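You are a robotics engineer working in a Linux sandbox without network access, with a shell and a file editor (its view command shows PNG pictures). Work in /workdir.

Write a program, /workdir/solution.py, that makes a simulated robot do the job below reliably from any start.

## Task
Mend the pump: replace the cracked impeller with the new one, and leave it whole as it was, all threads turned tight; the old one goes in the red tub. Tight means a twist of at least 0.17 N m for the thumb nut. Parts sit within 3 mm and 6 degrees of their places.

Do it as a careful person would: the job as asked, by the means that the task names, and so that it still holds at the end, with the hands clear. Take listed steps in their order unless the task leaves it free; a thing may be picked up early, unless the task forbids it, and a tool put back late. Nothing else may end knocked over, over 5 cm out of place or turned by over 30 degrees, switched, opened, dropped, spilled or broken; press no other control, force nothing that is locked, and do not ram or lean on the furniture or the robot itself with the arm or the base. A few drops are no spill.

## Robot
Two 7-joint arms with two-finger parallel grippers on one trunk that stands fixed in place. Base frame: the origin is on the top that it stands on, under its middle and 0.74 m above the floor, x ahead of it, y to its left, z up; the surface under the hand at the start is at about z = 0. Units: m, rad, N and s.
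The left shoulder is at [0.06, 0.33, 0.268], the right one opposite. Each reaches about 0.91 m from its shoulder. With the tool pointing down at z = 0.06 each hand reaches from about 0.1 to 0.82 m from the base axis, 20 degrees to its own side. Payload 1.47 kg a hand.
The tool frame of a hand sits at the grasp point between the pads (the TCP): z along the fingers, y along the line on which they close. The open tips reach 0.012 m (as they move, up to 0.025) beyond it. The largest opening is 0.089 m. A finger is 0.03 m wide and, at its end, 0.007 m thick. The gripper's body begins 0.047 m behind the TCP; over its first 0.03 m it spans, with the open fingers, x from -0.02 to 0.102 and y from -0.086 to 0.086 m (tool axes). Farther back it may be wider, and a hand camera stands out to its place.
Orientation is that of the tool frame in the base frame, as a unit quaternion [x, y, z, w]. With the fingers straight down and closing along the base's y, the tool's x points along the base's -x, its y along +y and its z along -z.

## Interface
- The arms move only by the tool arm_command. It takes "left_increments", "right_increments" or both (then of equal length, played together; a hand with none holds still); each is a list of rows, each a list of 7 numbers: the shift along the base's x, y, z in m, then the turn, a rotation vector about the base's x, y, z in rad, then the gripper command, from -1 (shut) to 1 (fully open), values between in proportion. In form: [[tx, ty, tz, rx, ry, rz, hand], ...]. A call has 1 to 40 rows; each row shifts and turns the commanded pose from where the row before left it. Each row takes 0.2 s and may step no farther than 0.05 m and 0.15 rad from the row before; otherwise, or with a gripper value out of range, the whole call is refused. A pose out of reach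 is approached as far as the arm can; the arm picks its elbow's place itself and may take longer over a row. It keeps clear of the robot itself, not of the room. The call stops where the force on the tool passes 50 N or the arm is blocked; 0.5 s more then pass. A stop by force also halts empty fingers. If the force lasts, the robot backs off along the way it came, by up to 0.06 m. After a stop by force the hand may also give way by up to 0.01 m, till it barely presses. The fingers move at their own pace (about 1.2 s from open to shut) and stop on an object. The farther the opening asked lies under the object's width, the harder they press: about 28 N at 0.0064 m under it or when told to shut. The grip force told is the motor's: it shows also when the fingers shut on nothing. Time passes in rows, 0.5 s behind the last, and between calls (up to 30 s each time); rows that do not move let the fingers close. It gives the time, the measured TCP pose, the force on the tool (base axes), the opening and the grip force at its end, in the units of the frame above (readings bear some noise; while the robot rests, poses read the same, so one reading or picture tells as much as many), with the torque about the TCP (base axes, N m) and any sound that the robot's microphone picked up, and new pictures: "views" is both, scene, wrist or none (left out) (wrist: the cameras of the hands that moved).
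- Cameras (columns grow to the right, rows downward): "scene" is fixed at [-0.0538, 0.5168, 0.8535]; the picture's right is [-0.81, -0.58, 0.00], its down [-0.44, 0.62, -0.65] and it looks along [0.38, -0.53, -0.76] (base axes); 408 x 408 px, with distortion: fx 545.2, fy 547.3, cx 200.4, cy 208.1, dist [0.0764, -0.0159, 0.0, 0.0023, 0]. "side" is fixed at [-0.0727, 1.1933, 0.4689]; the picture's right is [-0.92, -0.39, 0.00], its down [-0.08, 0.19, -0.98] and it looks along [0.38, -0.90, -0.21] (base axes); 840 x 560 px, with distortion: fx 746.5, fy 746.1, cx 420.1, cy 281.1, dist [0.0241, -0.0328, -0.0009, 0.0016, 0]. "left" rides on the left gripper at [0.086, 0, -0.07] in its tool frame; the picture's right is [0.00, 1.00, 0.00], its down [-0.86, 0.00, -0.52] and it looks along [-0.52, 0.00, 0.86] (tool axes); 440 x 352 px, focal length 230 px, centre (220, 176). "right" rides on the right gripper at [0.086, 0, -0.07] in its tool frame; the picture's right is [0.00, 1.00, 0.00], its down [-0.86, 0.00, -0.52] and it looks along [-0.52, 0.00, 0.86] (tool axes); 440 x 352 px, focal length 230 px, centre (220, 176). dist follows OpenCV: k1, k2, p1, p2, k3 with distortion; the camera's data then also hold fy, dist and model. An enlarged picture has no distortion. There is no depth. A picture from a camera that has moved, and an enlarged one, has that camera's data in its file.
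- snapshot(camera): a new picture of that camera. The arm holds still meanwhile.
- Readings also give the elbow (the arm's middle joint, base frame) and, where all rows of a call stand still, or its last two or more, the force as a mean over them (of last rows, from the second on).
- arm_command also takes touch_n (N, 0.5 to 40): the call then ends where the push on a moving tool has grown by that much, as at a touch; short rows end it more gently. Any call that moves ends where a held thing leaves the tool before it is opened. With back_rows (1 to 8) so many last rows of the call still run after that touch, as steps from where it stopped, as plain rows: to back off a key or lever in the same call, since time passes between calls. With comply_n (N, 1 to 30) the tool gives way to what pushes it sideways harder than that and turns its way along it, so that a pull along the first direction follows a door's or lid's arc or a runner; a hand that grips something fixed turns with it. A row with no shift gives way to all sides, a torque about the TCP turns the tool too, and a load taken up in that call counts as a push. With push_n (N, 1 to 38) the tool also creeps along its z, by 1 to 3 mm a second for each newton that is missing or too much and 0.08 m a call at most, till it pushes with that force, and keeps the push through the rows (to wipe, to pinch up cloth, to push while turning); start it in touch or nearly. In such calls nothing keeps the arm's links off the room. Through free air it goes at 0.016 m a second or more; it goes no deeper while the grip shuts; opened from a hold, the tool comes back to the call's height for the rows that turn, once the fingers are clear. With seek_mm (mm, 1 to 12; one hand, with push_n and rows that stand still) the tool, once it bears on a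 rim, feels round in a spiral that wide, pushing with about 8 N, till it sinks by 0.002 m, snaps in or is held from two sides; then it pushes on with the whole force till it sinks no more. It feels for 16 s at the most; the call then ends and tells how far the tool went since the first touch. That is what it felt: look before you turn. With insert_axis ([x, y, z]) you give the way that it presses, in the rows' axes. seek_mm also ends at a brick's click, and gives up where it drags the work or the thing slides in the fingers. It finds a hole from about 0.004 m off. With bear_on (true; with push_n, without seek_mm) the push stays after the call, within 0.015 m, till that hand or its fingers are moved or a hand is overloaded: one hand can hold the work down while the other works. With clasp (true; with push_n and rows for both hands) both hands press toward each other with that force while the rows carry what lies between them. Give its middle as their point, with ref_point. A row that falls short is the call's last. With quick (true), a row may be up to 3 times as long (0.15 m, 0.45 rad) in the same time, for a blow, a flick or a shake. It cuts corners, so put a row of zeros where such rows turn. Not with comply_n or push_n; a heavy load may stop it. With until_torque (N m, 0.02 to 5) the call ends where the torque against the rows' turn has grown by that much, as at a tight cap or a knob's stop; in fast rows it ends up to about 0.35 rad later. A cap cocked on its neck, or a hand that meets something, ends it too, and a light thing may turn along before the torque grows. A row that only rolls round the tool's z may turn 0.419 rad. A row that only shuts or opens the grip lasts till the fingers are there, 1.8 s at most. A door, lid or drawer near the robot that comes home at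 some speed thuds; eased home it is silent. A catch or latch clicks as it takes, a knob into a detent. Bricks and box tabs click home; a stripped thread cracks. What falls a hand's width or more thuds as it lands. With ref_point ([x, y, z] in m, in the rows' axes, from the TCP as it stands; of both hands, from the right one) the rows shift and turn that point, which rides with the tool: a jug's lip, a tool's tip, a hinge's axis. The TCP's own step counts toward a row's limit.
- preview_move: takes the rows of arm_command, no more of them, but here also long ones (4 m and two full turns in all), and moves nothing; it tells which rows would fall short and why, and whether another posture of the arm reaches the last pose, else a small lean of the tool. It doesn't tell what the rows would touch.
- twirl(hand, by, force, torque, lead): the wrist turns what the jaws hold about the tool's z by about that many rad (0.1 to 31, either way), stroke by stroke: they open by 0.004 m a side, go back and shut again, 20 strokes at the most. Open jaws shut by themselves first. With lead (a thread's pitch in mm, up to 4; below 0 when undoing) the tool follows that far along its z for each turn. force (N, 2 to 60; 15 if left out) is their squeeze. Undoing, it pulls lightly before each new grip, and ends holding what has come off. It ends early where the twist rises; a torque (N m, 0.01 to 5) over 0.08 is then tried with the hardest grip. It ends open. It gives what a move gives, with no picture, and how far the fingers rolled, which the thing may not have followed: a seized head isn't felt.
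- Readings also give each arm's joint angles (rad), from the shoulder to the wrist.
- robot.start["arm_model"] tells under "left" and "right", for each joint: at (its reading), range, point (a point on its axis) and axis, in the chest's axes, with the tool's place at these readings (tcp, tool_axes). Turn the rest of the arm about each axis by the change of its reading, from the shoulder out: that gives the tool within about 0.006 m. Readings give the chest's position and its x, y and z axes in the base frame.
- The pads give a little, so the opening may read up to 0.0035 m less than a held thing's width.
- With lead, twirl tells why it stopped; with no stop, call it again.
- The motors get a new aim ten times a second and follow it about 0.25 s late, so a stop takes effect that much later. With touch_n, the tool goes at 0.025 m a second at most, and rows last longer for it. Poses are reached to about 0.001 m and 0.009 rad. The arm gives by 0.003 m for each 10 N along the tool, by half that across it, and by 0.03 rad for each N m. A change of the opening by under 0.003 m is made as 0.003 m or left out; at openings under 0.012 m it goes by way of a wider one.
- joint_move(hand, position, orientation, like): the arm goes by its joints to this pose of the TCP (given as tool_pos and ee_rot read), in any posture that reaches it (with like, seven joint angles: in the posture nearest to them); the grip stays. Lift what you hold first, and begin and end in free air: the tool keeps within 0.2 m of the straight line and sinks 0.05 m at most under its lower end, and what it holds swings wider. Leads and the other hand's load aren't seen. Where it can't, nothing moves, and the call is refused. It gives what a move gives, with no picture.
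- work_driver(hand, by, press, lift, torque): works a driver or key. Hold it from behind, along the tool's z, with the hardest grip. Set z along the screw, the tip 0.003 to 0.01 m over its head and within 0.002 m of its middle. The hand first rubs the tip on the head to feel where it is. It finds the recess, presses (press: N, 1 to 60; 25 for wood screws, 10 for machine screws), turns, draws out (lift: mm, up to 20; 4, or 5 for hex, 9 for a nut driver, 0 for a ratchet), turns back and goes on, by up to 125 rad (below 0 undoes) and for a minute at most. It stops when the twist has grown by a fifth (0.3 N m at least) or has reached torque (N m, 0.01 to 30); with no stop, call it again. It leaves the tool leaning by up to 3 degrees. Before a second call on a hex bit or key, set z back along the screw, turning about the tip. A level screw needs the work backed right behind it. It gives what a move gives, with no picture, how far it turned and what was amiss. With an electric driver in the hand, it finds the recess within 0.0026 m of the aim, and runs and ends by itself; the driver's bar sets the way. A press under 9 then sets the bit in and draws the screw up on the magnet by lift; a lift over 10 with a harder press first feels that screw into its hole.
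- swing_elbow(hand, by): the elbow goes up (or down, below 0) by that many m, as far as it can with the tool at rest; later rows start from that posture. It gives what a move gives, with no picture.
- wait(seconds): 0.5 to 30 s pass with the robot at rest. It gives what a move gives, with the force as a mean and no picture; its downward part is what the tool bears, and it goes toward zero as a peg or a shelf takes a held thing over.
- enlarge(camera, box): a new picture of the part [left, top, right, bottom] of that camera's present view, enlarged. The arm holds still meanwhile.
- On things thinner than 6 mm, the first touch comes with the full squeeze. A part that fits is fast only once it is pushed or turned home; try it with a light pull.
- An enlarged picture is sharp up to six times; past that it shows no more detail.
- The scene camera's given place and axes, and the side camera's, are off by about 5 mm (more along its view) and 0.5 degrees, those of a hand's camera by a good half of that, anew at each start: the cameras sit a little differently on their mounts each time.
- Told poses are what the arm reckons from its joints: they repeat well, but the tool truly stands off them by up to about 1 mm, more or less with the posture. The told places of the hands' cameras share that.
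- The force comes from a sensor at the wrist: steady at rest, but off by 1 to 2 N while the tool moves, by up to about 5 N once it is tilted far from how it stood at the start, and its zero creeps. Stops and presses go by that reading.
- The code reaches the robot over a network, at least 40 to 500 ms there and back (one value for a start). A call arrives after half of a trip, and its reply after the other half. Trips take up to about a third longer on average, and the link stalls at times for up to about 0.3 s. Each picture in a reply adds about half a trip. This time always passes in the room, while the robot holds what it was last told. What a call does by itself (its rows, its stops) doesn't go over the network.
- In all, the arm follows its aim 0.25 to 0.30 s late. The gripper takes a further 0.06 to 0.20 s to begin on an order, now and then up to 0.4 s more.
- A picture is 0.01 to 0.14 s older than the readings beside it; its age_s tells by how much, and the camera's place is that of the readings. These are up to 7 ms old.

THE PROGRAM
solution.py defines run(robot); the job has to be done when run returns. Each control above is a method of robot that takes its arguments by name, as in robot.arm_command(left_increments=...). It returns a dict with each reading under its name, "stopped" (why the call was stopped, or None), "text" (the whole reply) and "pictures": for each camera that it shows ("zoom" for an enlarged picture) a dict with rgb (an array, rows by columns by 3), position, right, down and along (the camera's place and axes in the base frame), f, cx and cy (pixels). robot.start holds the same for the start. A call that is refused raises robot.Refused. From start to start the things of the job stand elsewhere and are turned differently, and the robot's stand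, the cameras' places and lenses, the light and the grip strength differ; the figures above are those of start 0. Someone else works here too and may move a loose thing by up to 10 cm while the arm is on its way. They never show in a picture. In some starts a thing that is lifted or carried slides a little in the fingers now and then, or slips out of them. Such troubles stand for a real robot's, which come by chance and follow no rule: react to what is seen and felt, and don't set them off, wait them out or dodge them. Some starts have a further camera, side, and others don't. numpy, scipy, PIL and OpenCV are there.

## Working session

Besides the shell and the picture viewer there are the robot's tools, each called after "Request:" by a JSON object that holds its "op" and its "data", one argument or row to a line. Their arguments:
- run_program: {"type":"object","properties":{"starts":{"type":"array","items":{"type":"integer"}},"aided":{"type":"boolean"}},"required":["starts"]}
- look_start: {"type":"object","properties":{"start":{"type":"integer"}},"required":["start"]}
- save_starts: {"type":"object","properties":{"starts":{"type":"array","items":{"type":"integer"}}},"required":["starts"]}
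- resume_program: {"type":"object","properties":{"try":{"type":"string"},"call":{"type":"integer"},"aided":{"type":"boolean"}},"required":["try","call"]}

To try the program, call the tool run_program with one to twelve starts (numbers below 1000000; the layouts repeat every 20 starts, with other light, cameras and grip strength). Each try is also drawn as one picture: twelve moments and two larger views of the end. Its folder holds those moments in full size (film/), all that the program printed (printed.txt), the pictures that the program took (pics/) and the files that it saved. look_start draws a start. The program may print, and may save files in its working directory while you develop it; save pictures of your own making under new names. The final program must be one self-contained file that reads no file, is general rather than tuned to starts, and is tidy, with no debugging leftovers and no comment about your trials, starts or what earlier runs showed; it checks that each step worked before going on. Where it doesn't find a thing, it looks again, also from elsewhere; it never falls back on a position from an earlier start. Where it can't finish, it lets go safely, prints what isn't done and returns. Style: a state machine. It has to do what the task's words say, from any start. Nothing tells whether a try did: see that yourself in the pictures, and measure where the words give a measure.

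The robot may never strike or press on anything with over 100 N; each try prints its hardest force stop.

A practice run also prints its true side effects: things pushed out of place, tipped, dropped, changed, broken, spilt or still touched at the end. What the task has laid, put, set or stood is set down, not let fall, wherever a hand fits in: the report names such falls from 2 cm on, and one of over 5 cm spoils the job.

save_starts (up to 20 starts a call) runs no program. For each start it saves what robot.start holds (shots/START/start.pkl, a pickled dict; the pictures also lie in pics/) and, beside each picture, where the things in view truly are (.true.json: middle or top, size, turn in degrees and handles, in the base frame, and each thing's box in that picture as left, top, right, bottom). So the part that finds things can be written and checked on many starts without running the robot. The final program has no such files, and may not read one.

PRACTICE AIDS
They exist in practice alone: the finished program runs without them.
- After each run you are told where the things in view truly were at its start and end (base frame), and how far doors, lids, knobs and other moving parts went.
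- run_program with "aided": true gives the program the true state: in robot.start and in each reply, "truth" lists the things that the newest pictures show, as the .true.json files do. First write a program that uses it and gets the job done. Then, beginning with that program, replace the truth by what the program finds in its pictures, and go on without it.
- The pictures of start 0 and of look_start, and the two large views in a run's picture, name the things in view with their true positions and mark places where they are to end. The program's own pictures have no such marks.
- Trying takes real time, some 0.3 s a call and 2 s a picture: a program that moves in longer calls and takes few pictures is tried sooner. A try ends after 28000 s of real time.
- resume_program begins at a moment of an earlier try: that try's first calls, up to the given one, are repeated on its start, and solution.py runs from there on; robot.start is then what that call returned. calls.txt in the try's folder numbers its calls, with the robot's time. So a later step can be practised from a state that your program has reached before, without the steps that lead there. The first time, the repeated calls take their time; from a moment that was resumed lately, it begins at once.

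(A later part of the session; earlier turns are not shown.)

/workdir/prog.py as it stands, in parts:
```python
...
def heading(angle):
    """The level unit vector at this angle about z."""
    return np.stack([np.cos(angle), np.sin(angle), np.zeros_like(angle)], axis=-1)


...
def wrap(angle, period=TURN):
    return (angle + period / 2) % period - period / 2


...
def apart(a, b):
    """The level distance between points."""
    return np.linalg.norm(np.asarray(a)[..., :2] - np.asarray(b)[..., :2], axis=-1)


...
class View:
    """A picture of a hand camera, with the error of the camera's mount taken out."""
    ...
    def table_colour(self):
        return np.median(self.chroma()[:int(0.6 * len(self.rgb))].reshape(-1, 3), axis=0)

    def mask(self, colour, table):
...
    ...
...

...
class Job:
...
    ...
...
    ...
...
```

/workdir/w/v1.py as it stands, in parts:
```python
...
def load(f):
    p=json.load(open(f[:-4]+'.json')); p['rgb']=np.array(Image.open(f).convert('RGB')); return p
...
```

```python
        """The place of an upright part near the guess, and how well it fits."""
        place = np.array(guess, float)
        for half, step, blur in ((search, 0.5 * MM, 0.45 * MM), (0.6 * MM, 0.1 * MM, 0.2 * MM)):
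            points, tangents = kind.top_edges(self.eye - place)
            shifts = level_grid(half, step)
            scores = self.match(points + place, tangents, shifts, blur)
            place += shifts[scores.argmax()]
        return place, scores.max()

    def fit_marks(self, kind, place, turn):
        """The place and the turn (the one nearest to `turn`) that a part's marks show."""
        points, tangents = kind.marks
        for span, half, blur in ((kind.period / 2, 1.0 * MM, 0.7 * MM), (0.03, 1.0 * MM, 0.3 * MM)):
            shifts = level_grid(half, half / 5 if span < 0.1 else half)
            turns = turn + np.linspace(-span, span, 21 if span < 0.1 else 91)
            scores = np.array([self.match(spin(t).apply(points) + place, spin(t).apply(tangents),
                                          shifts, blur) for t in turns])
            best_turn, best_shift = np.unravel_index(scores.argmax(), scores.shape)
            place, turn = place + shifts[best_shift], turns[best_turn]
        return place, turn, scores.max()


def pump_features(x, y, turn):
    """The tops of the three nuts and of the cover, for a pump at this place."""
    nuts = np.array([x, y, NUT.seat]) + STUD_CIRCLE * heading(turn + np.arange(3) * TURN / 3)
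    return np.vstack([nuts, [x, y, COVER.seat]])


def find_pump(view, table):
    """The pump's (x, y, turn), from three brass nuts in a triangle round something blue."""
    brass = [middle for middle, area, _ in view.blobs(view.mask('brass', table), NUT.seat - 5 * MM)
             if 1e-4 < area < 1.2e-3]
    blue = view.mask('blue', table).astype(np.float32)
    for trio in map(np.array, itertools.combinations(brass[:12], 3)):
        if np.abs(apart(trio, np.roll(trio, 1, axis=0)) - STUD_CIRCLE * np.sqrt(3)).max() > 9 * MM:
            continue
        middle = trio.mean(axis=0)
        if view.sample(blue, circle(at_height(middle, 0.1), 0.028)[0][None]).mean() > 0.6:
            arms = (trio - middle) @ [1, 1j, 0]
            return np.array([middle[0], middle[1], np.angle((arms ** 3).sum()) / 3])
    return None


def fit_mount(sightings, mount, pump):
    """Adjust the camera's mount and the pump's place to sightings (view, feature, pixel)."""
    def misfits(unknown):
        features = pump_features(*unknown[6:])
        errors = [unknown[:3] / (3 * MM), unknown[3:6] / 0.005]
        for view, index, pixel in sightings:
            view.remount(unknown[:6])
            errors.append((view.on_level(pixel, features[index, 2]) - features[index])[:2] / (0.2 * MM))
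        return np.concatenate(errors)

    solution = least_squares(misfits, np.r_[mount, pump], loss='soft_l1', x_scale=MM).x
    return solution[:6], solution[6:], np.median(np.abs(misfits(solution)[6:])) * 0.2 * MM


def find_leaflet_foot(view, table):
    """The two ends of the line on which the leaflet stands, as far as it is seen."""
    mask = view.mask('pale', table)
    mask[int(0.8 * len(mask)):] = 0
    for middle, area, pixels in view.blobs(mask, 0.0):
        if area > 0.008 and middle[0] > 0.3:
            points = view.on_level(pixels, 0.0)
            strips = np.round(points[:, 1] / (8 * MM))
            rim = np.array([points[strips == strip][points[strips == strip, 0].argmin()]
                            for strip in np.unique(strips)])
            best = np.zeros(len(rim), bool)
            for angle in np.arange(-0.8, 0.8, 0.015):
                depth = rim @ heading(angle)
                on_line = np.abs(depth - depth[:, None]) < 3.5 * MM
                best = max(best, on_line[on_line.sum(axis=1).argmax()], key=np.sum)
            if best.sum() >= 12:
                return rim[best]
    return None


# ------------------------------------------------------------------ workspace

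def hand_balls(opening):
    """Balls (x, y, z, radius in the tool frame) that cover the hand."""
    half = opening / 2
    balls = [(-0.04, 0, -0.10, 0.02), (0, 0, -0.16, 0.045), (0, 0, -0.22, 0.05),
             (0.086, 0, -0.07, 0.024), (0.055, 0, -0.10, 0.016)]
    for side in (-1, 1):
        balls += [(-0.008, side * (half + 0.004), 0.017, 0.008), (0.008, side * (half + 0.004), 0.017, 0.008),
                  (0, side * (half + 0.004), -0.012, 0.016), (0, side * (half + 0.02), -0.06, 0.021),
                  (0, side * 0.02, -0.11, 0.04)]
    return np.array(balls)


def attitude(yaw, lean=0.0):
    """The tool pointing down, leant about its closing line and turned about the vertical."""
    return spin(yaw) * Rotation.from_rotvec([0.0, np.pi + lean, 0.0])


def gaps(points, posts):
    """The distance from each point to the nearest post (x, y, radius, top)."""
    level = apart(points[..., None, :], posts) - posts[:, 2]
    over = points[..., None, 2] - posts[:, 3]
    outside = np.hypot(np.maximum(level, 0), np.maximum(over, 0))
    return (outside + np.minimum(np.maximum(level, over), 0)).min(axis=-1)


def hand_gap(posts, tcp, yaw, opening, lean=0.0):
    balls = hand_balls(opening)
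    return (gaps(tcp + attitude(yaw, lean).apply(balls[:, :3]), posts) - balls[:, 3]).min()


class Bench:
    """What stands on the table, as upright posts, and where the table is bare."""

    CELL = 0.005

    def __init__(self, shoulders):
        self.robot_posts = [(0, 0, 0.055, 0.1), (0.05, 0, 0.036, 0.103), (-0.01, 0, 0.03, 1.0)]
        self.robot_posts += [(x, y, 0.072, 0.5) for x, y in shoulders]
        self.pump = None
        self.tub = None
        self.leaflet_foot = np.zeros((0, 3))
        self.spoilt_spots = []
        x, y = np.meshgrid(np.arange(0.0, 0.7, self.CELL), np.arange(-0.6, 0.6, self.CELL), indexing='ij')
        self.cells = np.dstack([x, y, np.zeros_like(x)])
        self.bare = np.zeros(x.shape, bool)

    def note_table(self, view, table):
        self.bare |= view.sample(view.mask('table', table), self.cells) > 0
        foot = find_leaflet_foot(view, table)
        if foot is not None:
            self.leaflet_foot = np.vstack([self.leaflet_foot, foot])

    def leaflet_posts(self):
        if not len(self.leaflet_foot):
            return []
        slope, offset = np.polyfit(self.leaflet_foot[:, 1], self.leaflet_foot[:, 0], 1)
        along, back = unit(np.array([slope, 1.0])), unit(np.array([1.0, -slope]))
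        seen = (self.leaflet_foot[:, :2] - [offset, 0]) @ along
        unseen = max(LEAFLET_WIDTH - np.ptp(seen), 0.01)
        return [(*([offset, 0] + run * along + (0.45 * z + 0.01) * back), 0.016, z + 0.015)
                for run in np.arange(seen.min() - unseen, seen.max() + unseen, 0.02)
                for z in np.arange(0.0, 0.27, 0.028)]

    def pump_posts(self):
        if self.pump is None:
            return []
        x, y, _ = self.pump
        return ([(x, y, 0.10, 0.008), (x, y, 0.078, 0.087), (x, y, 0.036, 0.105), (x, y, 0.021, 0.14)]
                + [(*nut[:2], 0.013, NUT.seat) for nut in pump_features(*self.pump)[:3]])

    def tub_posts(self):
        if self.tub is None:
            return []
        middle, turn = self.tub
        corners = np.array([(1, 1, 0), (-1, 1, 0), (-1, -1, 0), (1, -1, 0)]) * [*TUB_SIZE, 0] / 2
        corners = middle + spin(turn).apply(corners)
        return [(x, y, 0.006, TUB_RIM) for a, b in zip(corners, np.roll(corners, 1, axis=0))
                for x, y, _ in np.linspace(a, b, 12)]

    def in_tub(self, point, margin):
        middle, turn = self.tub
        return bool(np.all(np.abs(spin(-turn).apply(point - middle)[:2]) < np.array(TUB_SIZE) / 2 - margin))

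    def posts(self, parts=(), pump=True):
        posts = self.robot_posts + self.leaflet_posts() + self.tub_posts() + self.spoilt_spots
        posts += [(*part.place[:2], part.kind.radius, part.place[2]) for part in parts]
        return np.array(posts + (self.pump_posts() if pump else []))

    def room(self, posts):
        """For each cell, how far the table is bare and free around it."""
        bare = cv2.morphologyEx(self.bare.astype(np.uint8), cv2.MORPH_CLOSE, np.ones((2, 2), np.uint8))
        for x, y, radius, _ in posts:
            bare[apart(self.cells, (x, y)) < radius] = 0
        return cv2.distanceTransform(np.pad(bare, 1), cv2.DIST_L2, 5)[1:-1, 1:-1] * self.CELL


# ------------------------------------------------------------------------ arm

class Arm:
    """One arm. Its aim is the commanded (x, y, z, yaw, lean)."""

    def __init__(self, robot, side):
        self.robot, self.side = robot, side
        self.reply = robot.start
        self.shoulder = (np.array(robot.start['arm_model'][side]['point'][0])
                         + robot.start['chest position'])[:2]
        self.aim = np.r_[self.tcp, 0.0, 0.0]
        self.opening = FULL_OPENING
        self.load = None
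        self.mount = np.zeros(6)
        self.lens = dict(robot.start['pictures'][side])
        self.lens['position'] = self.to_tool(self.lens['position'])
        for axis in ('right', 'down', 'along'):
            self.lens[axis] = self.rotation.inv().apply(np.array(self.lens[axis]))

    def reading(self, name):
        return np.array(self.reply[f'{self.side}_{name}'])

    @property
    def tcp(self):
        return self.reading('tool_pos')

    @property
    def rotation(self):
        return Rotation.from_quat(self.reading('ee_rot'))

    @property
    def yaw(self):
        x, y, _ = self.rotation.apply([0, 1, 0])
        return self.aim[3] + wrap(np.arctan2(-x, y) - self.aim[3])

    def to_tool(self, point):
        return self.rotation.inv().apply(point - self.tcp)

    def from_tool(self, point):
        return self.tcp + self.rotation.apply(point)

    def yaw_range(self, point, margin=0.0):
        """The least and the greatest yaw that the wrist allows with the hand over this point."""
        def bearing(p):
            return np.arctan2(p[1] - self.shoulder[1], p[0] - self.shoulder[0])

        sense = -np.sign(self.shoulder[1])
        middle = self.yaw + sense * self.reading('joint angles')[6] + bearing(point) - bearing(self.tcp)
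        return middle - WRIST_LIMIT + margin, middle + WRIST_LIMIT - margin

    def take_posture(self, point, joints):
        self.reply = self.robot.joint_move(hand=self.side, position=list(point),
                                           orientation=attitude(0.0).as_quat().tolist(), like=joints)
        self.aim = np.r_[point, 0.0, 0.0]
        if np.linalg.norm(self.tcp - point) > 0.02:
            raise Trouble(f'the {self.side} arm did not reach its posture')

    def move(self, point=None, yaw=None, lean=None, opening=None, step=0.04, roll=0.41, rest=0, **guard):
        """Set the fingers, go straight to a pose and rest some rows; True if the guard ended it."""
        start, goal = self.aim.copy(), self.aim.copy()
        for index, value in ((slice(3), point), (3, yaw), (4, lean)):
            if value is not None:
                goal[index] = value
        way = goal - start
        rolling = np.abs(way[[0, 1, 2, 4]]).max() < 5e-5 and goal[4] == 0
        count = int(np.ceil(max(np.linalg.norm(way[:3]) / step,
                                np.hypot(*way[3:]) / (roll if rolling else 0.14)) - 1e-3))
        poses = [np.r_[pose[:3].round(4), pose[3:].round(3)] for pose in np.linspace(start, goal, count + 1)]
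        rows = [[*(b - a)[:3], *(attitude(*b[3:]) * attitude(*a[3:]).inv()).as_rotvec()]
                for a, b in itertools.pairwise(poses)] + [[0.0] * 6] * rest
        if opening is not None and opening != self.opening:
            self.opening = opening
            rows.insert(0, [0.0] * 6)
        stopped = self.play(rows, guard)
        self.aim = poses[-1]
        if stopped:
            weights = np.array([1, 1, 1, 0.01, 0]) * way
            got = np.r_[self.tcp, self.yaw_near(start[3], goal[3]), 0] - start
            self.aim = start + way * np.clip(got @ weights / max(way @ weights, 1e-12), 0, 1)
        if self.load and self.reading('opening') < self.load.kind.width - 6 * MM:
            raise Trouble(f'the {self.load.name} is not in the hand')
        if stopped and (not guard or 'left the tool' in stopped):
            raise Trouble(f'the arm was stopped: {stopped}')
        if np.linalg.norm(self.tcp - self.aim[:3]) > 0.012:
            self.aim[:4] = np.r_[self.tcp, self.yaw]
            raise Trouble('the arm fell short of its aim')
        return bool(stopped)

    def yaw_near(self, first, last):
        middle = (first + last) / 2
        return middle + wrap(self.yaw - middle)

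    def play(self, rows, guard):
        grip = min(2 * self.opening / FULL_OPENING - 1, 1.0)
        for first in range(0, len(rows), 40):
            chunk = [[round(float(value), 5) for value in (*row, grip)] for row in rows[first:first + 40]]
            self.reply = self.robot.arm_command(**{f'{self.side}_increments': chunk}, **guard)
            if self.reply['stopped']:
                return self.reply['stopped']
        return None

    def move_to_height(self, z, **options):
        return self.move(at_height(self.aim, z), **options)

    def feel_down(self, z, force=4, step=2 * MM):
        """Go down to this height at most; True at a touch."""
        return self.move_to_height(z, step=step, touch_n=force)

    def settle(self, point, yaw=None, tolerance=0.4 * MM):
        """Go to a pose, and correct the aim until the hand is read to be there."""
        self.move(point, yaw)
        yaw = self.aim[3]
        for _ in range(4):
            if abs(self.yaw - yaw) > 0.012:
                self.aim[3] = self.yaw
            elif apart(self.tcp, point) < tolerance and abs(self.tcp[2] - point[2]) < 1 * MM:
                return
            self.aim[:3] += 0.7 * (self.tcp - point)
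            self.move(point, yaw)

    def snapshot(self):
        return View(self.robot.snapshot(camera=self.side)['pictures'][self.side], self.mount)

    def close_up(self, point, half):
        """An enlarged picture that reaches `half` to each side of the point."""
        lens = dict(self.lens, position=self.from_tool(self.lens['position']))
        lens.update({axis: self.rotation.apply(lens[axis]) for axis in ('right', 'down', 'along')})
        whole = View(lens, self.mount)
        size = np.array(whole.rgb.shape[1::-1])
        span = size * np.clip(2 * half / whole.pixel_size(point) / size[1], 1 / 6, 1)
        corner = np.clip(whole.pixels(point) - span / 2, 0, size - span)
        box = [int(round(edge)) for edge in (*corner, *(corner + span))]
        return View(self.robot.enlarge(camera=self.side, box=box)['pictures']['zoom'], self.mount)


# -------------------------------------------------------------- state machine

class State(enum.Enum):
    SURVEY = enum.auto()
    MEASURE_PUMP = enum.auto()
    CHOOSE = enum.auto()
    UNSCREW = enum.auto()
    LIFT_OUT = enum.auto()
    SET_ASIDE = enum.auto()
    DISCARD = enum.auto()
    PICK_UP = enum.auto()
    FIT = enum.auto()
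    SCREW_ON = enum.auto()
    FINAL_CHECK = enum.auto()
    RECOVER = enum.auto()
    DONE = enum.auto()


class Job:
    """Each state has a method of its name, which returns the next state."""

    def __init__(self, robot):
        self.robot = robot
        self.arm, self.other = Arm(robot, 'right'), Arm(robot, 'left')
        self.bench = Bench([self.arm.shoulder, self.other.shoulder])
        self.nuts = [Part(f'thumb nut {n}', NUT, 'brass', Where.SEATED) for n in (1, 2, 3)]
        self.cover = Part('cover', COVER, 'blue', Where.SEATED)
        self.plate = Part('inlet plate', PLATE, 'pale', Where.SEATED)
        self.old = Part('cracked impeller', IMPELLER, 'brown', Where.SEATED)
        self.new = Part('new impeller', IMPELLER, 'pale', Where.ASIDE)
        self.parts = self.nuts + [self.cover, self.plate, self.old, self.new]
        self.part = None
        self.table = None
        self.measured = False

    def run(self):
        state, troubles = State.SURVEY, 0
        while state is not State.DONE:
            try:
                state = getattr(self, state.name.lower())()
            except (Trouble, self.robot.Refused) as trouble:
                print(f'{state.name}: {trouble}')
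                troubles += 1
                state = State.RECOVER
                if troubles > TROUBLES_ALLOWED:
                    return self.give_up('too many steps went wrong')
            except Hopeless as reason:
                return self.give_up(reason)
        print('The pump is mended and the cracked impeller is in the tub.')

    # ---- states

    def survey(self):
        """Stand the left arm aside and find the pump, the tub, the new impeller and free room."""
        self.other.take_posture((0.30, 0.50, SURVEY_HEIGHT), [0.9, -1.0, -0.7, 1.9, -0.6, 2.0, -2.9])
        self.arm.take_posture((0.30, 0.0, SURVEY_HEIGHT), [0.9, -0.1, 0.0, 1.6, 0.0, 1.6, -2.2])
        views = []
        for x, y, yaw in SURVEY_POSES:
            views.append(self.look_from(np.array([x, y, SURVEY_HEIGHT]), yaw))
            if self.table is None:
                self.table = views[0].table_colour()
            if len(views) <= 2:
                self.bench.note_table(views[-1], self.table)
            if self.bench.pump is None:
                self.bench.pump = find_pump(views[-1], self.table)
            if len(views) < 2 or self.bench.pump is None:
                continue
            for view in views:
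                self.note_tub(view)
                for place in self.candidates(view, self.new)[:1]:
                    self.new.place = place
            if self.bench.tub is not None and self.new.place is not None:
                return State.MEASURE_PUMP
        raise Hopeless('the pump, the tub or the new impeller was not found')

    def measure_pump(self):
        """Look at the nuts and the spout from all round: that places the pump and the camera."""
        arm, pump = self.arm, self.bench.pump
        middle = at_height(pump, NUT.seat)
        self.travel(at_height(pump, 0.24), self.best_yaw(at_height(pump, 0.185), FULL_OPENING, 0.0))
        least, most = self.roll_range(at_height(pump, 0.185), FULL_OPENING)
        views = []
        for yaw, z in zip(np.linspace(most, max(least, most - 0.75 * TURN), 4), (0.24, 0.185, 0.185, 0.21)):
            arm.move(yaw=yaw)
            arm.move_to_height(z)
            views.append(arm.close_up(middle, 0.065))
        for search in (12 * MM, 3 * MM):
            sightings = []
            for view, (index, guess) in itertools.product(views, enumerate(pump_features(*pump))):
                place, score = view.fit_top(NUT if index < 3 else COVER, guess, search)
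                if score > GOOD_FIT:
                    sightings.append((view, index, view.pixels(place)))
            if len(sightings) < 9:
                raise Trouble('the pump is not where it seemed to be')
            mount, pump, misfit = fit_mount(sightings, arm.mount, pump)
        if misfit > 0.6 * MM:
            raise Trouble('the views of the pump do not agree')
        arm.mount, self.bench.pump, self.measured = mount, pump, True
        for part, seat in zip(self.nuts + [self.cover], pump_features(*pump)):
            part.place, part.seat = seat, seat
        for part in (self.plate, self.old, self.new):
            part.seat = at_height(pump, part.kind.seat)
        self.plate.place, self.old.place = self.plate.seat, self.old.seat
        self.cover.turn = self.cover.seat_turn = pump[2]
        return State.CHOOSE

    def choose(self):
        """Decide from the places of the parts what comes next."""
        if not self.measured:
            return State.SURVEY
        if self.arm.load:
            self.part = self.arm.load
            if self.part is self.old:
                return State.DISCARD
            return State.FIT if self.part is self.next_to_fit() else State.SET_ASIDE
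        for self.part in self.parts:
            if self.part.where is Where.ASTRAY:
                return State.PICK_UP
        if self.old.where is not Where.IN_TUB:
            for self.part in self.nuts + [self.cover, self.plate, self.old]:
                if self.part.where is Where.SEATED:
                    return State.UNSCREW if self.part.kind is NUT else State.LIFT_OUT
            return State.PICK_UP
        for self.part in self.nuts:
            if self.part.where is Where.SEATED and not self.part.tight:
                return State.SCREW_ON
        self.part = self.next_to_fit()
        return State.PICK_UP if self.part else State.FINAL_CHECK

    def unscrew(self):
        """Turn a nut off in strokes, until a light pull finds it free."""
        arm, nut = self.arm, self.part
        self.reach_round_seated(nut)
        least, most = self.roll_range(arm.tcp, NUT.opening)
        nut.tight = False
        turned = 0.0
        while turned < 12 * TURN:
            arm.move(yaw=least, opening=NUT.opening)
            arm.settle(nut.place + NUT.tcp_above * UP, tolerance=0.6 * MM)
            slack = self.weigh()
            arm.move(yaw=most, opening=0.0)
            self.check_grip(nut)
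            turned += most - least
            rise = min(PITCH * turned / TURN, NUT_LOOSE_RISE)
            nut.place = nut.seat + rise * UP
            if turned > 5.5 * TURN:
                z = arm.aim[2]
                arm.move_to_height(z + 4 * MM, rest=2)
                if slack - arm.reading('mean force')[2] < 3.0:
                    self.take_hold(nut, arm.to_tool(at_height(nut.seat, arm.tcp[2] - NUT.tcp_above)))
                    return self.draw_off(nut)
                arm.move_to_height(z)
        raise Trouble(f'the {nut.name} does not come off')

    def lift_out(self):
        """Take the cover, the inlet plate or an impeller off the pump."""
        part = self.part
        self.reach_round_seated(part)
        if part is self.old:
            self.new.seat, self.new.seat_turn, self.new.seat_yaw = part.seat, part.turn, part.seat_yaw
        self.grasp(part)
        return self.draw_off(part)

    def set_aside(self):
        """Stand the held part on a free piece of the table."""
        part = self.part
        spot, yaw = self.free_spot(part)
        self.travel(at_height(spot, TRAVEL_HEIGHT), yaw)
        if not self.lower_onto(part, 0.0):
            self.bench.spoilt_spots.append((spot[0], spot[1], part.kind.radius + 0.02, 0.05))
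            raise Trouble(f'something is in the way under the {part.name}')
        self.let_go(part, Where.ASIDE)
        return State.CHOOSE

    def discard(self):
        """Stand the cracked impeller in the tub."""
        self.find_tub()
        spot = at_height(self.bench.tub[0], TUB_FLOOR + IMPELLER.height + IMPELLER.tcp_above)
        self.travel(at_height(spot, TRAVEL_HEIGHT), self.best_yaw(spot, IMPELLER.opening, self.arm.yaw))
        if not self.lower_onto(self.old, TUB_FLOOR):
            raise Trouble('the cracked impeller met something above the floor of the tub')
        self.let_go(self.old, Where.IN_TUB)
        self.check_tub()
        return State.CHOOSE

    def pick_up(self):
        """Find a loose part, wherever it is by now, and take it."""
        arm, part = self.arm, self.part
        self.search(part)
        self.reach_round(part)
        self.grasp(part)
        arm.move_to_height(arm.aim[2] + HOVER)
        return State.CHOOSE

    def fit(self):
        """Put the held part on its stud, its shaft or its seat."""
        arm, part, kind = self.arm, self.part, self.part.kind
        yaw = self.fitting_yaw(part)
        self.travel(at_height(part.seat, TRAVEL_HEIGHT), yaw)
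        waiting = kind.entry + kind.tcp_above + 7 * MM
        arm.move_to_height(waiting)
        home = part.seat[2] + (NUT_LOOSE_RISE if kind is NUT else 0.0)
        nudges = [np.zeros(3)] + [r * heading(a) for r in (0.7 * MM, 1.4 * MM)
                                  for a in (0, np.pi, np.pi / 2, -np.pi / 2)]
        for nudge in nudges:
            if not self.measure_in_hand(part):
                print(f'The {part.name} has shifted in the fingers; taking it anew.')
                return State.SET_ASIDE
            if part is self.cover:
                yaw = arm.yaw + wrap(part.seat_turn - part.turn, kind.period)
            arm.settle(at_height(part.seat + nudge - attitude(yaw).apply(part.in_hand), waiting), yaw)
            touched = arm.feel_down(home + kind.tcp_above - 4 * MM, force=5)
            if touched and arm.tcp[2] - kind.tcp_above < home + 2 * MM:
                break
            arm.move_to_height(waiting, step=0.01)
        else:
            print(f'The {part.name} does not go on; taking it anew.')
            return State.SET_ASIDE
        arm.load = None
        arm.move(opening=kind.opening)
        part.where, part.place = Where.SEATED, at_height(part.seat, home)
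        if kind is not NUT:
            self.check_seated(part)
            arm.move_to_height(TRAVEL_HEIGHT)
        return State.CHOOSE

    def screw_on(self):
        """Run a nut down its stud in strokes, and tighten it."""
        arm, nut = self.arm, self.part
        if np.linalg.norm(arm.tcp - nut.place) > 0.02:
            self.reach_round(nut, self.seat_yaw(nut), search=3 * MM)
        least, most = self.roll_range(arm.tcp, NUT.opening)
        turned = 0.0
        while True:
            if turned > 12 * TURN:
                nut.where = Where.ASTRAY
                raise Trouble(f'the {nut.name} does not take on its thread')
            arm.move(yaw=most, opening=NUT.opening)
            arm.settle(nut.place + NUT.tcp_above * UP, tolerance=0.6 * MM)
            arm.move_to_height(arm.aim[2] - 1 * MM, opening=0.0)
            self.check_grip(nut)
            near_home = nut.place[2] - nut.seat[2] < 2.5 * PITCH
            snug = arm.move(yaw=least, roll=0.22 if near_home else 0.41, until_torque=SNUG_TORQUE)
            turned += most - arm.aim[3]
            nut.place = at_height(nut.seat, max(nut.place[2] - PITCH * (most - arm.aim[3]) / TURN, nut.seat[2]))
            if snug:
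                break
        self.tighten(nut)
        return State.CHOOSE

    def final_check(self):
        """Try each nut once more, look into the tub and stand clear."""
        for nut in self.nuts:
            self.reach_round(nut, nut.seat_yaw, search=3 * MM)
            self.tighten(nut)
        self.check_tub()
        self.stand_clear()
        return State.DONE

    def recover(self):
        """After a trouble: see what the hand holds, and get it into free air."""
        arm, part = self.arm, self.arm.load
        if part and arm.reading('opening') < part.kind.width - 6 * MM:
            part.where, part.place = Where.ASTRAY, at_height(arm.tcp, part.kind.height)
            arm.load = None
        elif not part and arm.opening == 0.0:
            arm.move(opening=min(float(arm.reading('opening')) + 0.01, FULL_OPENING))
        arm.move_to_height(max(arm.aim[2], TRAVEL_HEIGHT), step=0.02)
        return State.CHOOSE

    def give_up(self, reason):
        """Set down what is held, stand clear and tell what is left undone."""
        steps = [self.recover, self.stand_clear]
        if self.arm.load:
            self.part = self.arm.load
            steps[1:1] = [self.set_aside, self.recover]
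        for step in steps:
            try:
                step()
            except (Trouble, Hopeless, self.robot.Refused) as trouble:
                print(f'While letting go: {trouble}')
        print(f'Not finished: {reason}.')
        for part in self.parts:
            if part.where is not (Where.IN_TUB if part is self.old else Where.SEATED):
                print(f'Not done: the {part.name} is {part.where.value}.')
            elif part.kind is NUT and self.measured and not part.tight:
                print(f'Not done: the {part.name} is not known to be tight.')

    # ---- planning

    def next_to_fit(self):
        if self.old.where is not Where.IN_TUB:
            return None
        order = [self.new, self.plate, self.cover] + self.nuts
        return next((part for part in order if part.where is not Where.SEATED), None)

    def posts(self, but=None, pump=True):
        loose = [part for part in self.parts
                 if part is not but and part.where is Where.ASIDE and part.place is not None]
        return self.bench.posts(loose, pump)

    def best_yaw(self, tcp, opening, wish, period=None, but=None, pump=True):
        """A yaw for the hand at this place: with room round it, and else near the wished one."""
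        posts = self.posts(but, pump)
        least, most = self.arm.yaw_range(tcp, margin=0.35)
        yaws = wish + np.arange(-48, 49) * TURN / 24
        yaws = yaws[(least < yaws) & (yaws < most)]
        room = np.array([hand_gap(posts, tcp, yaw, opening) for yaw in yaws])
        cost = np.abs(wrap(yaws - wish)) + (3 * np.abs(wrap(yaws - wish, period)) if period else 0)
        return yaws[(np.minimum(room, 0.02) - 0.002 * cost).argmax()]

    def seat_yaw(self, part):
        """A yaw for working at a part's seat, with the fingers clear of spout and studs."""
        tcp = part.seat + part.kind.tcp_above * UP
        return self.best_yaw(tcp, part.kind.opening, self.bench.pump[2], pump=False)

    def fitting_yaw(self, part):
        """The yaw that brings the held part to the pump turned as its seat asks."""
        tcp, kind = part.seat + part.kind.tcp_above * UP, part.kind
        if not kind.period:
            return self.best_yaw(tcp, kind.opening, part.seat_yaw, pump=False)
        posts = self.posts(pump=False)
        least, most = self.arm.yaw_range(tcp, margin=0.15)
        exact = self.arm.yaw + part.seat_turn - part.turn
        yaws = [yaw for yaw in exact + np.arange(-8, 9) * kind.period if least < yaw < most]
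        wish = exact if part is self.cover else part.seat_yaw
        return max(yaws, key=lambda yaw: min(hand_gap(posts, tcp, yaw, kind.opening), 0.01)
                   - 0.001 * abs(wrap(yaw - wish)))

    def roll_range(self, tcp, opening):
        """The yaws between which the hand can roll here, from where it stands."""
        posts = self.posts(pump=False)
        ends = []
        for limit in self.arm.yaw_range(tcp):
            end = self.arm.yaw
            for yaw in np.linspace(self.arm.yaw, limit, 40):
                if hand_gap(posts, tcp, yaw, opening) < 0.015:
                    break
                end = yaw
            ends.append(end)
        if ends[1] - ends[0] < 0.8:
            raise Trouble('there is no room to turn the hand')
        return ends

    def free_spot(self, part):
        """A bare spot near the pump for a part, and the hand's yaw there."""
        cells, posts = self.bench.cells, self.posts()
        room = self.bench.room(posts) - part.kind.radius
        reach = apart(cells, self.arm.shoulder)
        way = apart(cells, self.bench.pump)
        fits = (room > 0.025) & (0.26 < reach) & (reach < 0.62) & (way > 0.16) & (cells[..., 0] > 0.13)
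        cost = way - 4 * np.minimum(room, 0.055)
        for spot in cells[fits][cost[fits].argsort()][::7]:
            tcp = at_height(spot, part.kind.height + part.kind.tcp_above)
            yaw = self.best_yaw(tcp, part.kind.opening, self.arm.yaw)
            if hand_gap(posts, tcp, yaw, part.kind.opening) > 0.018:
                return spot, yaw
        raise Hopeless(f'there is no room on the table for the {part.name}')

    # ---- moving

    def travel(self, tcp, yaw, opening=None):
        """Go up, across and down to a pose."""
        arm, posts = self.arm, self.posts()
        path = np.linspace(arm.aim[:4], np.r_[tcp, yaw], 15)
        z = max(TRAVEL_HEIGHT, min(arm.aim[2], tcp[2]))
        while z < 0.33 and min(hand_gap(posts, at_height(p, z), p[3], FULL_OPENING) for p in path[1:-1]) < 0.015:
            z += 0.03
        if arm.aim[2] < z:
            arm.move_to_height(z)
        arm.move(at_height(tcp, max(z, tcp[2])), yaw, opening=opening)
        arm.move(tcp)

    def stand_clear(self):
        spot = np.array([0.30, -0.15, 0.36])
        self.travel(spot, self.best_yaw(spot, FULL_OPENING, 0.0))

    def reach_round(self, part, yaw=None, search=12 * MM):
        """Bring the open fingers down round an upright part, measuring it on the way."""
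        arm, kind = self.arm, part.kind
        grip_height = kind.tcp_above * UP
        if yaw is not None:
            self.travel(part.place + grip_height + HOVER * UP, yaw, kind.opening)
            if not self.measure(part, search):
                raise Trouble(f'the {part.name} is not seen where it should be')
        arm.settle(part.place + grip_height + HOVER * UP, tolerance=0.6 * MM)
        if arm.feel_down(part.place[2] + kind.tcp_above, step=5 * MM):
            raise Trouble(f'a finger met something at the {part.name}')
        if not self.measure(part, 3 * MM, turn=False):
            raise Trouble(f'the {part.name} is not between the fingers')
        arm.settle(part.place + grip_height)

    def reach_round_seated(self, part):
        """Reach round a part in the pump, and keep what is measured there as its seat."""
        whole = np.array_equal(part.place, part.seat)
        self.reach_round(part, self.seat_yaw(part), search=4 * MM)
        if whole:
            part.seat, part.seat_turn, part.seat_yaw = part.place, part.turn, self.arm.yaw

    def grasp(self, part):
        self.arm.move(opening=0.0, rest=1)
        self.check_grip(part)
        self.take_hold(part, self.arm.to_tool(part.place) * [1, 0, 1])

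    def check_grip(self, part):
        if abs(self.arm.reading('opening') - part.kind.width) > 4 * MM:
            raise Trouble(f'the fingers did not close on the {part.name}')

    def take_hold(self, part, in_hand):
        self.arm.load, part.where, part.in_hand = part, Where.HELD, in_hand
        self.grip_turn = part.turn - self.arm.yaw

    def draw_off(self, part):
        """Draw the held part straight up off the pump."""
        kind = part.kind
        self.arm.move_to_height(kind.entry + kind.tcp_above + 6 * MM, step=4 * MM)
        self.arm.move_to_height(TRAVEL_HEIGHT)
        return State.CHOOSE

    def lower_onto(self, part, floor):
        """Lower the held part until it stands; False if it does so at another height than the floor's."""
        standing = floor + part.kind.height + part.kind.tcp_above
        self.arm.move_to_height(standing + 0.055)
        if not self.arm.feel_down(standing + 0.012, step=5 * MM):
            self.arm.feel_down(standing - 0.012, force=3)
        return self.arm.tcp[2] - standing < 0.014

    def let_go(self, part, where):
        arm = self.arm
        floor = TUB_FLOOR if where is Where.IN_TUB else 0.0
        part.place = at_height(arm.from_tool(part.in_hand), floor + part.kind.height)
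        part.turn = arm.yaw + self.grip_turn
        arm.load, part.where = None, where
        arm.move_to_height(arm.aim[2] + HOVER, opening=part.kind.opening, step=0.015)

    def weigh(self):
        """The upward force read with the hand at rest."""
        return self.arm.reading('force')[2]

    def tighten(self, nut):
        """Turn a nut that is run down on, in small steps, until it bears the full twist."""
        arm = self.arm
        nut.tight = False
        least, most = self.roll_range(arm.tcp, NUT.opening)
        arm.move(yaw=np.clip(nut.seat_yaw, min(least + 1.6, most), most), opening=NUT.opening)
        arm.settle(nut.seat + NUT.tcp_above * UP)
        self.check_seated(nut)
        slack = arm.reading('wrist_torque')[2]
        arm.move(opening=0.0, rest=1)
        self.check_grip(nut)
        twists = [0.0]
        while twists[-1] < TIGHT_TORQUE and arm.aim[3] > least + 0.1:
            if len(twists) > 5 and twists[-1] > LEAST_TORQUE and twists[-1] < twists[-5] + 0.015:
                break
            arm.move(yaw=arm.aim[3] - (0.07 if twists[-1] < 0.12 else 0.03), rest=1)
            twists.append(arm.reading('wrist_torque')[2] - slack)
        arm.move_to_height(arm.aim[2] + HOVER, opening=NUT.opening, step=0.015)
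        if max(twists) < LEAST_TORQUE:
            raise Trouble(f'the {nut.name} bore only {max(twists):.2f} N m')
        print(f'The {nut.name} is tight: {max(twists):.2f} N m.')
        nut.tight, nut.place = True, nut.seat

    # ---- looking

    def look_from(self, tcp, yaw):
        self.travel(tcp, self.best_yaw(tcp, FULL_OPENING, yaw), None if self.arm.load else FULL_OPENING)
        return self.arm.snapshot()

    def views_round(self, point):
        """Pictures from over a point, and then from all round the table."""
        yield self.look_from(at_height(point, 0.25), self.best_yaw(at_height(point, 0.1), 0.05, self.arm.yaw))
        yield self.look_from(at_height(point, 0.33), self.arm.yaw + np.pi)
        for x, y, yaw in SURVEY_POSES:
            yield self.look_from(np.array([x, y, SURVEY_HEIGHT]), yaw)

    def in_sight(self, view, point, posts):
        return gaps(np.linspace(point, view.eye, 60)[:45], posts).min() > 0

    def note_tub(self, view):
        """Keep the tub's place if the picture shows all of it."""
        for middle, area, pixels in view.blobs(view.mask('red', self.table), TUB_RIM / 2)[:1]:
            rim = view.on_level(pixels, TUB_RIM * 0.65)[:, :2].astype(np.float32)
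            (x, y), sides, degrees = cv2.minAreaRect(rim)
            if np.abs(np.sort(sides) - np.sort(TUB_SIZE) - 0.008).max() < 0.022:
                turn = np.radians(degrees + (90 if sides[0] < sides[1] else 0))
                self.bench.tub = np.array([x, y, 0.0]), turn
                return True
        return False

    def find_tub(self):
        """Look for the tub until it is seen from close above, and return that picture."""
        for _ in range(3):
            view = next((view for view in self.views_round(self.bench.tub[0]) if self.note_tub(view)), None)
            if view is None:
                break
            if apart(self.arm.tcp, self.bench.tub[0]) < 0.04:
                return view
        raise Hopeless('the tub was not found')

    def check_tub(self):
        view = self.find_tub()
        brown = view.blobs(view.mask('brown', self.table), TUB_FLOOR + 0.01)
        if not any(area > 5e-4 and self.bench.in_tub(middle, 0.015) for middle, area, _ in brown):
            self.old.where = Where.ASTRAY
            raise Trouble('the cracked impeller is not seen in the tub')

    def candidates(self, view, part):
        """Places where the picture shows something like this loose part, the likeliest first."""
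        kind, posts = part.kind, self.posts(but=part)
        footprint = np.pi * kind.profile[:, 0].max() ** 2
        places = [(at_height(middle, kind.height), area)
                  for middle, area, _ in view.blobs(view.mask(part.colour, self.table), 0.4 * kind.height)
                  if 0.25 < area / footprint < 3 and self.in_sight(view, middle, posts)
                  and 0.03 < middle[0] < 0.68 and abs(middle[1]) < 0.6]
        if part.place is None:
            return [place for place, area in sorted(places, key=lambda found: abs(found[1] - footprint))]
        return sorted((place for place, _ in places), key=lambda place: apart(place, part.place))

    def search(self, part):
        """Find a loose part, and end with the hand over it, turned for the grasp."""
        kind = part.kind
        for view in self.views_round(part.place):
            self.note_tub(view)
            for place in self.candidates(view, part)[:2]:
                tcp = place + kind.tcp_above * UP
                wish = part.seat_yaw + part.turn - part.seat_turn if part is self.cover else self.arm.yaw
                self.travel(tcp + HOVER * UP, self.best_yaw(tcp, kind.opening, wish, but=part), kind.opening)
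                known, part.place = part.place, place
                if self.measure(part, 12 * MM):
                    return
                part.place = known
        raise Hopeless(f'the {part.name} was not found')

    def measure(self, part, search, turn=True):
        """Measure an upright part from close by; False if it is not at its place."""
        kind = part.kind
        with_marks = turn and kind.marks is not None
        view = self.arm.close_up(part.place - (0.015 * UP if with_marks else 0),
                                 search + (kind.radius if with_marks else kind.width / 2 + 6 * MM))
        place, score = view.fit_top(kind, part.place, search)
        if score < GOOD_FIT:
            return False
        part.place = place
        if with_marks:
            part.turn = view.fit_marks(kind, place, part.turn)[1]
        return True

    def measure_in_hand(self, part):
        """Measure where the held part is in the hand; False if it has shifted since the grasp."""
        arm, kind = self.arm, part.kind
        expected = arm.from_tool(part.in_hand)
        place, score = arm.close_up(expected, kind.width / 2 + 9 * MM).fit_top(kind, expected, 4 * MM)
        if score < GOOD_FIT or apart(place, expected) > 1.2 * MM:
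            return False
        part.in_hand = arm.to_tool(place)
        if part is self.cover:
            view = arm.close_up(place - 0.03 * UP, 0.055)
            place, part.turn, score = view.fit_marks(kind, place, arm.yaw + self.grip_turn)
        return True

    def check_seated(self, part):
        """With the fingers open round a part: see that it sits as it did in the whole pump."""
        part.place = part.seat
        if not self.measure(part, 5 * MM, turn=False) or apart(part.place, part.seat) > 1.8 * MM:
            part.where = Where.ASTRAY
            raise Trouble(f'the {part.name} does not sit in its place')
        part.place = part.seat


def run(robot):
    Job(robot).run()
```

```text
New file created successfully at /workdir/prog.py
```

```bash
cd /workdir; cat > w/t_survey.py <<'E'
import sys,glob,pickle,time; sys.path.insert(0,'/workdir')
import numpy as np, cv2
from PIL import Image
import prog as P
np.set_printoptions(linewidth=200,suppress=True,precision=1)
class RB:
    Refused=KeyError
    def __init__(s,n): s.start=pickle.load(open(f'/workdir/shots/{n%20}/start.pkl','rb'))
for f in sorted(glob.glob('runs/01[12]_*/data.pkl')):
    n=int(f.split('start')[1].split('/')[0]); j=P.Job(RB(n))
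    D=[e for e in pickle.load(open(f,'rb')) if e['tag']=='survey']
    T={t['name']:t for e in D for t in e['truth'] if 'centre' in t}
    V=[P.View(e['pic'],np.zeros(6)) for e in D]; tabs=[v.table_colour() for v in V]
    if '012' in f: tabs=[tabs[0]]*4
    t0=time.time(); out=[]
    pt=np.array(T['pump cover']['centre'][:2])-[0.013,0]
    for v,t in zip(V[:2],tabs): j.bench.note_table(v,t)
    for v,t in zip(V,tabs):
        p=P.find_pump(v,t); out.append(None if p is None else np.round((p-[*pt,0])*1e3).astype(int).tolist())
        if p is not None and j.bench.pump is None: j.bench.pump=p
    tub=[];imp=[]
    for v,t in zip(V,tabs):
        j.table=t
        tub.append(np.round((j.bench.tub[0][:2]-T['red tub']['centre'][:2])*1e3).astype(int).tolist()+[int(P.wrap(np.degrees(j.bench.tub[1])-T['red tub']['yaw'],180))] if j.note_tub(v) else None)
        imp.append([int(P.apart(c,T['new impeller']['centre'])*1e3) for c in j.candidates(v,j.new)])
    F=j.bench.leaflet_foot; lf=None
    if len(F) and 'leaflet' in T:
        a=np.radians(T['leaflet']['yaw']+90); d=(F-T['leaflet']['centre'])
        lf=np.array([(d@P.heading(a)).mean(),(d@P.heading(a)).std(),(d@P.heading(a+np.pi/2)).min(),(d@P.heading(a+np.pi/2)).max()])*1e3
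    print(f[5:16],'%.1fs'%(time.time()-t0),'pump',out,'tub',tub,'imp',imp,'leaf',lf)
E
python w/t_survey.py
```

```text
011_start0/ 0.1s pump [[-2, -6, -2], None] tub [[-2, -9, 0], [-2, -1, 0]] imp [[3], [6, 761]] leaf None
011_start1/ 0.1s pump [[1, 5, -1], None] tub [[0, 2, 0], [8, -6, 0]] imp [[6], [13]] leaf [ -91.1    2.3 -216.4  224. ]
011_start10 0.1s pump [[4, 0, 6], [3, -1, -1]] tub [[14, 22, -88], [4, -1, 0]] imp [[6], [3]] leaf [ -91.3    1.5 -210.2  215.2]
011_start11 0.1s pump [[4, 2, 6], [-2, -7, 14]] tub [[2, -2, 0], [1, -5, 1]] imp [[], []] leaf None
011_start2/ 0.1s pump [[4, -4, -5], [0, -7, 9]] tub [None, [1, -4, 0]] imp [[1], [5]] leaf None
011_start3/ 0.1s pump [[2, 2, 6], [-1, 4, 1]] tub [None, [-3, 3, 0]] imp [[7], [7]] leaf None
011_start4/ 0.1s pump [[1, -3, 5], [-2, -4, -8]] tub [[3, 1, 0], [0, -5, 0]] imp [[4], [8]] leaf [ -94.7    1.4 -218.   213.6]
011_start5/ 0.1s pump [[3, 0, -1], None] tub [[0, -3, 0], [-6, 7, 0]] imp [[4], [10, 710, 711]] leaf None
011_start6/ 0.1s pump [[-1, 5, -3], [1, -4, 6]] tub [[-3, 9, 0], [3, -1, 0]] imp [[9], [7]] leaf None
011_start7/ 0.1s pump [[5, 1, -2], None] tub [[6, -2, 0], [5, -4, 0]] imp [[3], [3]] leaf None
011_start8/ 0.1s pump [[0, -1, -1], None] tub [[2, -3, 1], [-2, -5, 0]] imp [[5], [6]] leaf None
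011_start9/ 0.1s pump [[4, -1, 4], None] tub [[14, 11, -89], [6, 2, 0]] imp [[4], [1]] leaf [ -89.9    1.5 -213.   221.6]
012_start1/ 0.1s pump [[5, -6, -3], None, None, None] tub [[7, -7, 0], [7, -6, 0], [-1, -3, 0], None] imp [[7], [12, 665], [5], [3]] leaf [ -89.4    1.3 -215.2  208.4]
012_start11 0.1s pump [[0, -4, 4], [-1, -7, 18], [-3, -3, 9], None] tub [[0, -8, 0], [1, -5, 0], [-3, -2, 0], [2, -1, 0]] imp [[], [], [6], [2, 194]] leaf [ -93.2    2.5 -217.9  202.6]
012_start13 0.1s pump [[-2, -4, 5], None, None, [1, 3, 11]] tub [[1, -4, 0], [1, -5, 0], [-2, 2, 0], [11, 3, -1]] imp [[3], [8], [5, 540], [46]] leaf [ -97.1    1.  -210.7  213. ]
012_start15 0.1s pump [[4, 0, 8], [1, -5, 3], None, None] tub [[6, 0, 0], [8, -5, 0], [8, -1, -1], None] imp [[3], [4], [3], [550]] leaf [ -92.4    2.1 -211.2  216. ]
012_start4/ 0.1s pump [[-1, -5, -1], [-1, -4, -5], [-4, -1, -10], None] tub [[0, -6, 0], [0, -5, 0], [-7, -2, 0], [-2, -1, 0]] imp [[6], [8], [6], [1, 141]] leaf [ -95.7    0.9 -217.8  208.9]
012_start5/ 0.1s pump [[-6, 5, 6], [-5, 6, 5], None, [8, 3, -4]] tub [[-6, 1, 0], [-6, 7, 0], [2, 6, 0], None] imp [[14], [12, 651, 677], [13], [7]] leaf [ -98.9    1.6 -202.2  222.7]
```

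```bash
cd /workdir; python - <<'E'
import sys,pickle; sys.path.insert(0,'/workdir')
import numpy as np, cv2, prog as P
from PIL import Image
tiles=[]
for f,k in (('011_start0',0),('011_start5',1),('011_start7',0),('012_start13',3)):
    e=[e for e in pickle.load(open(f'runs/{f}/data.pkl','rb')) if e['tag']=='survey'][k]
    v=P.View(e['pic'],np.zeros(6)); t=v.table_colour()
    tiles.append(np.vstack([v.rgb,np.dstack([v.mask('pale',t)*255,v.mask('table',t)*120,v.mask('pale',t)*255])]))
Image.fromarray(np.hstack(tiles).astype(np.uint8)).save('/tmp/m.png')
E
```

```text
(no output)
```

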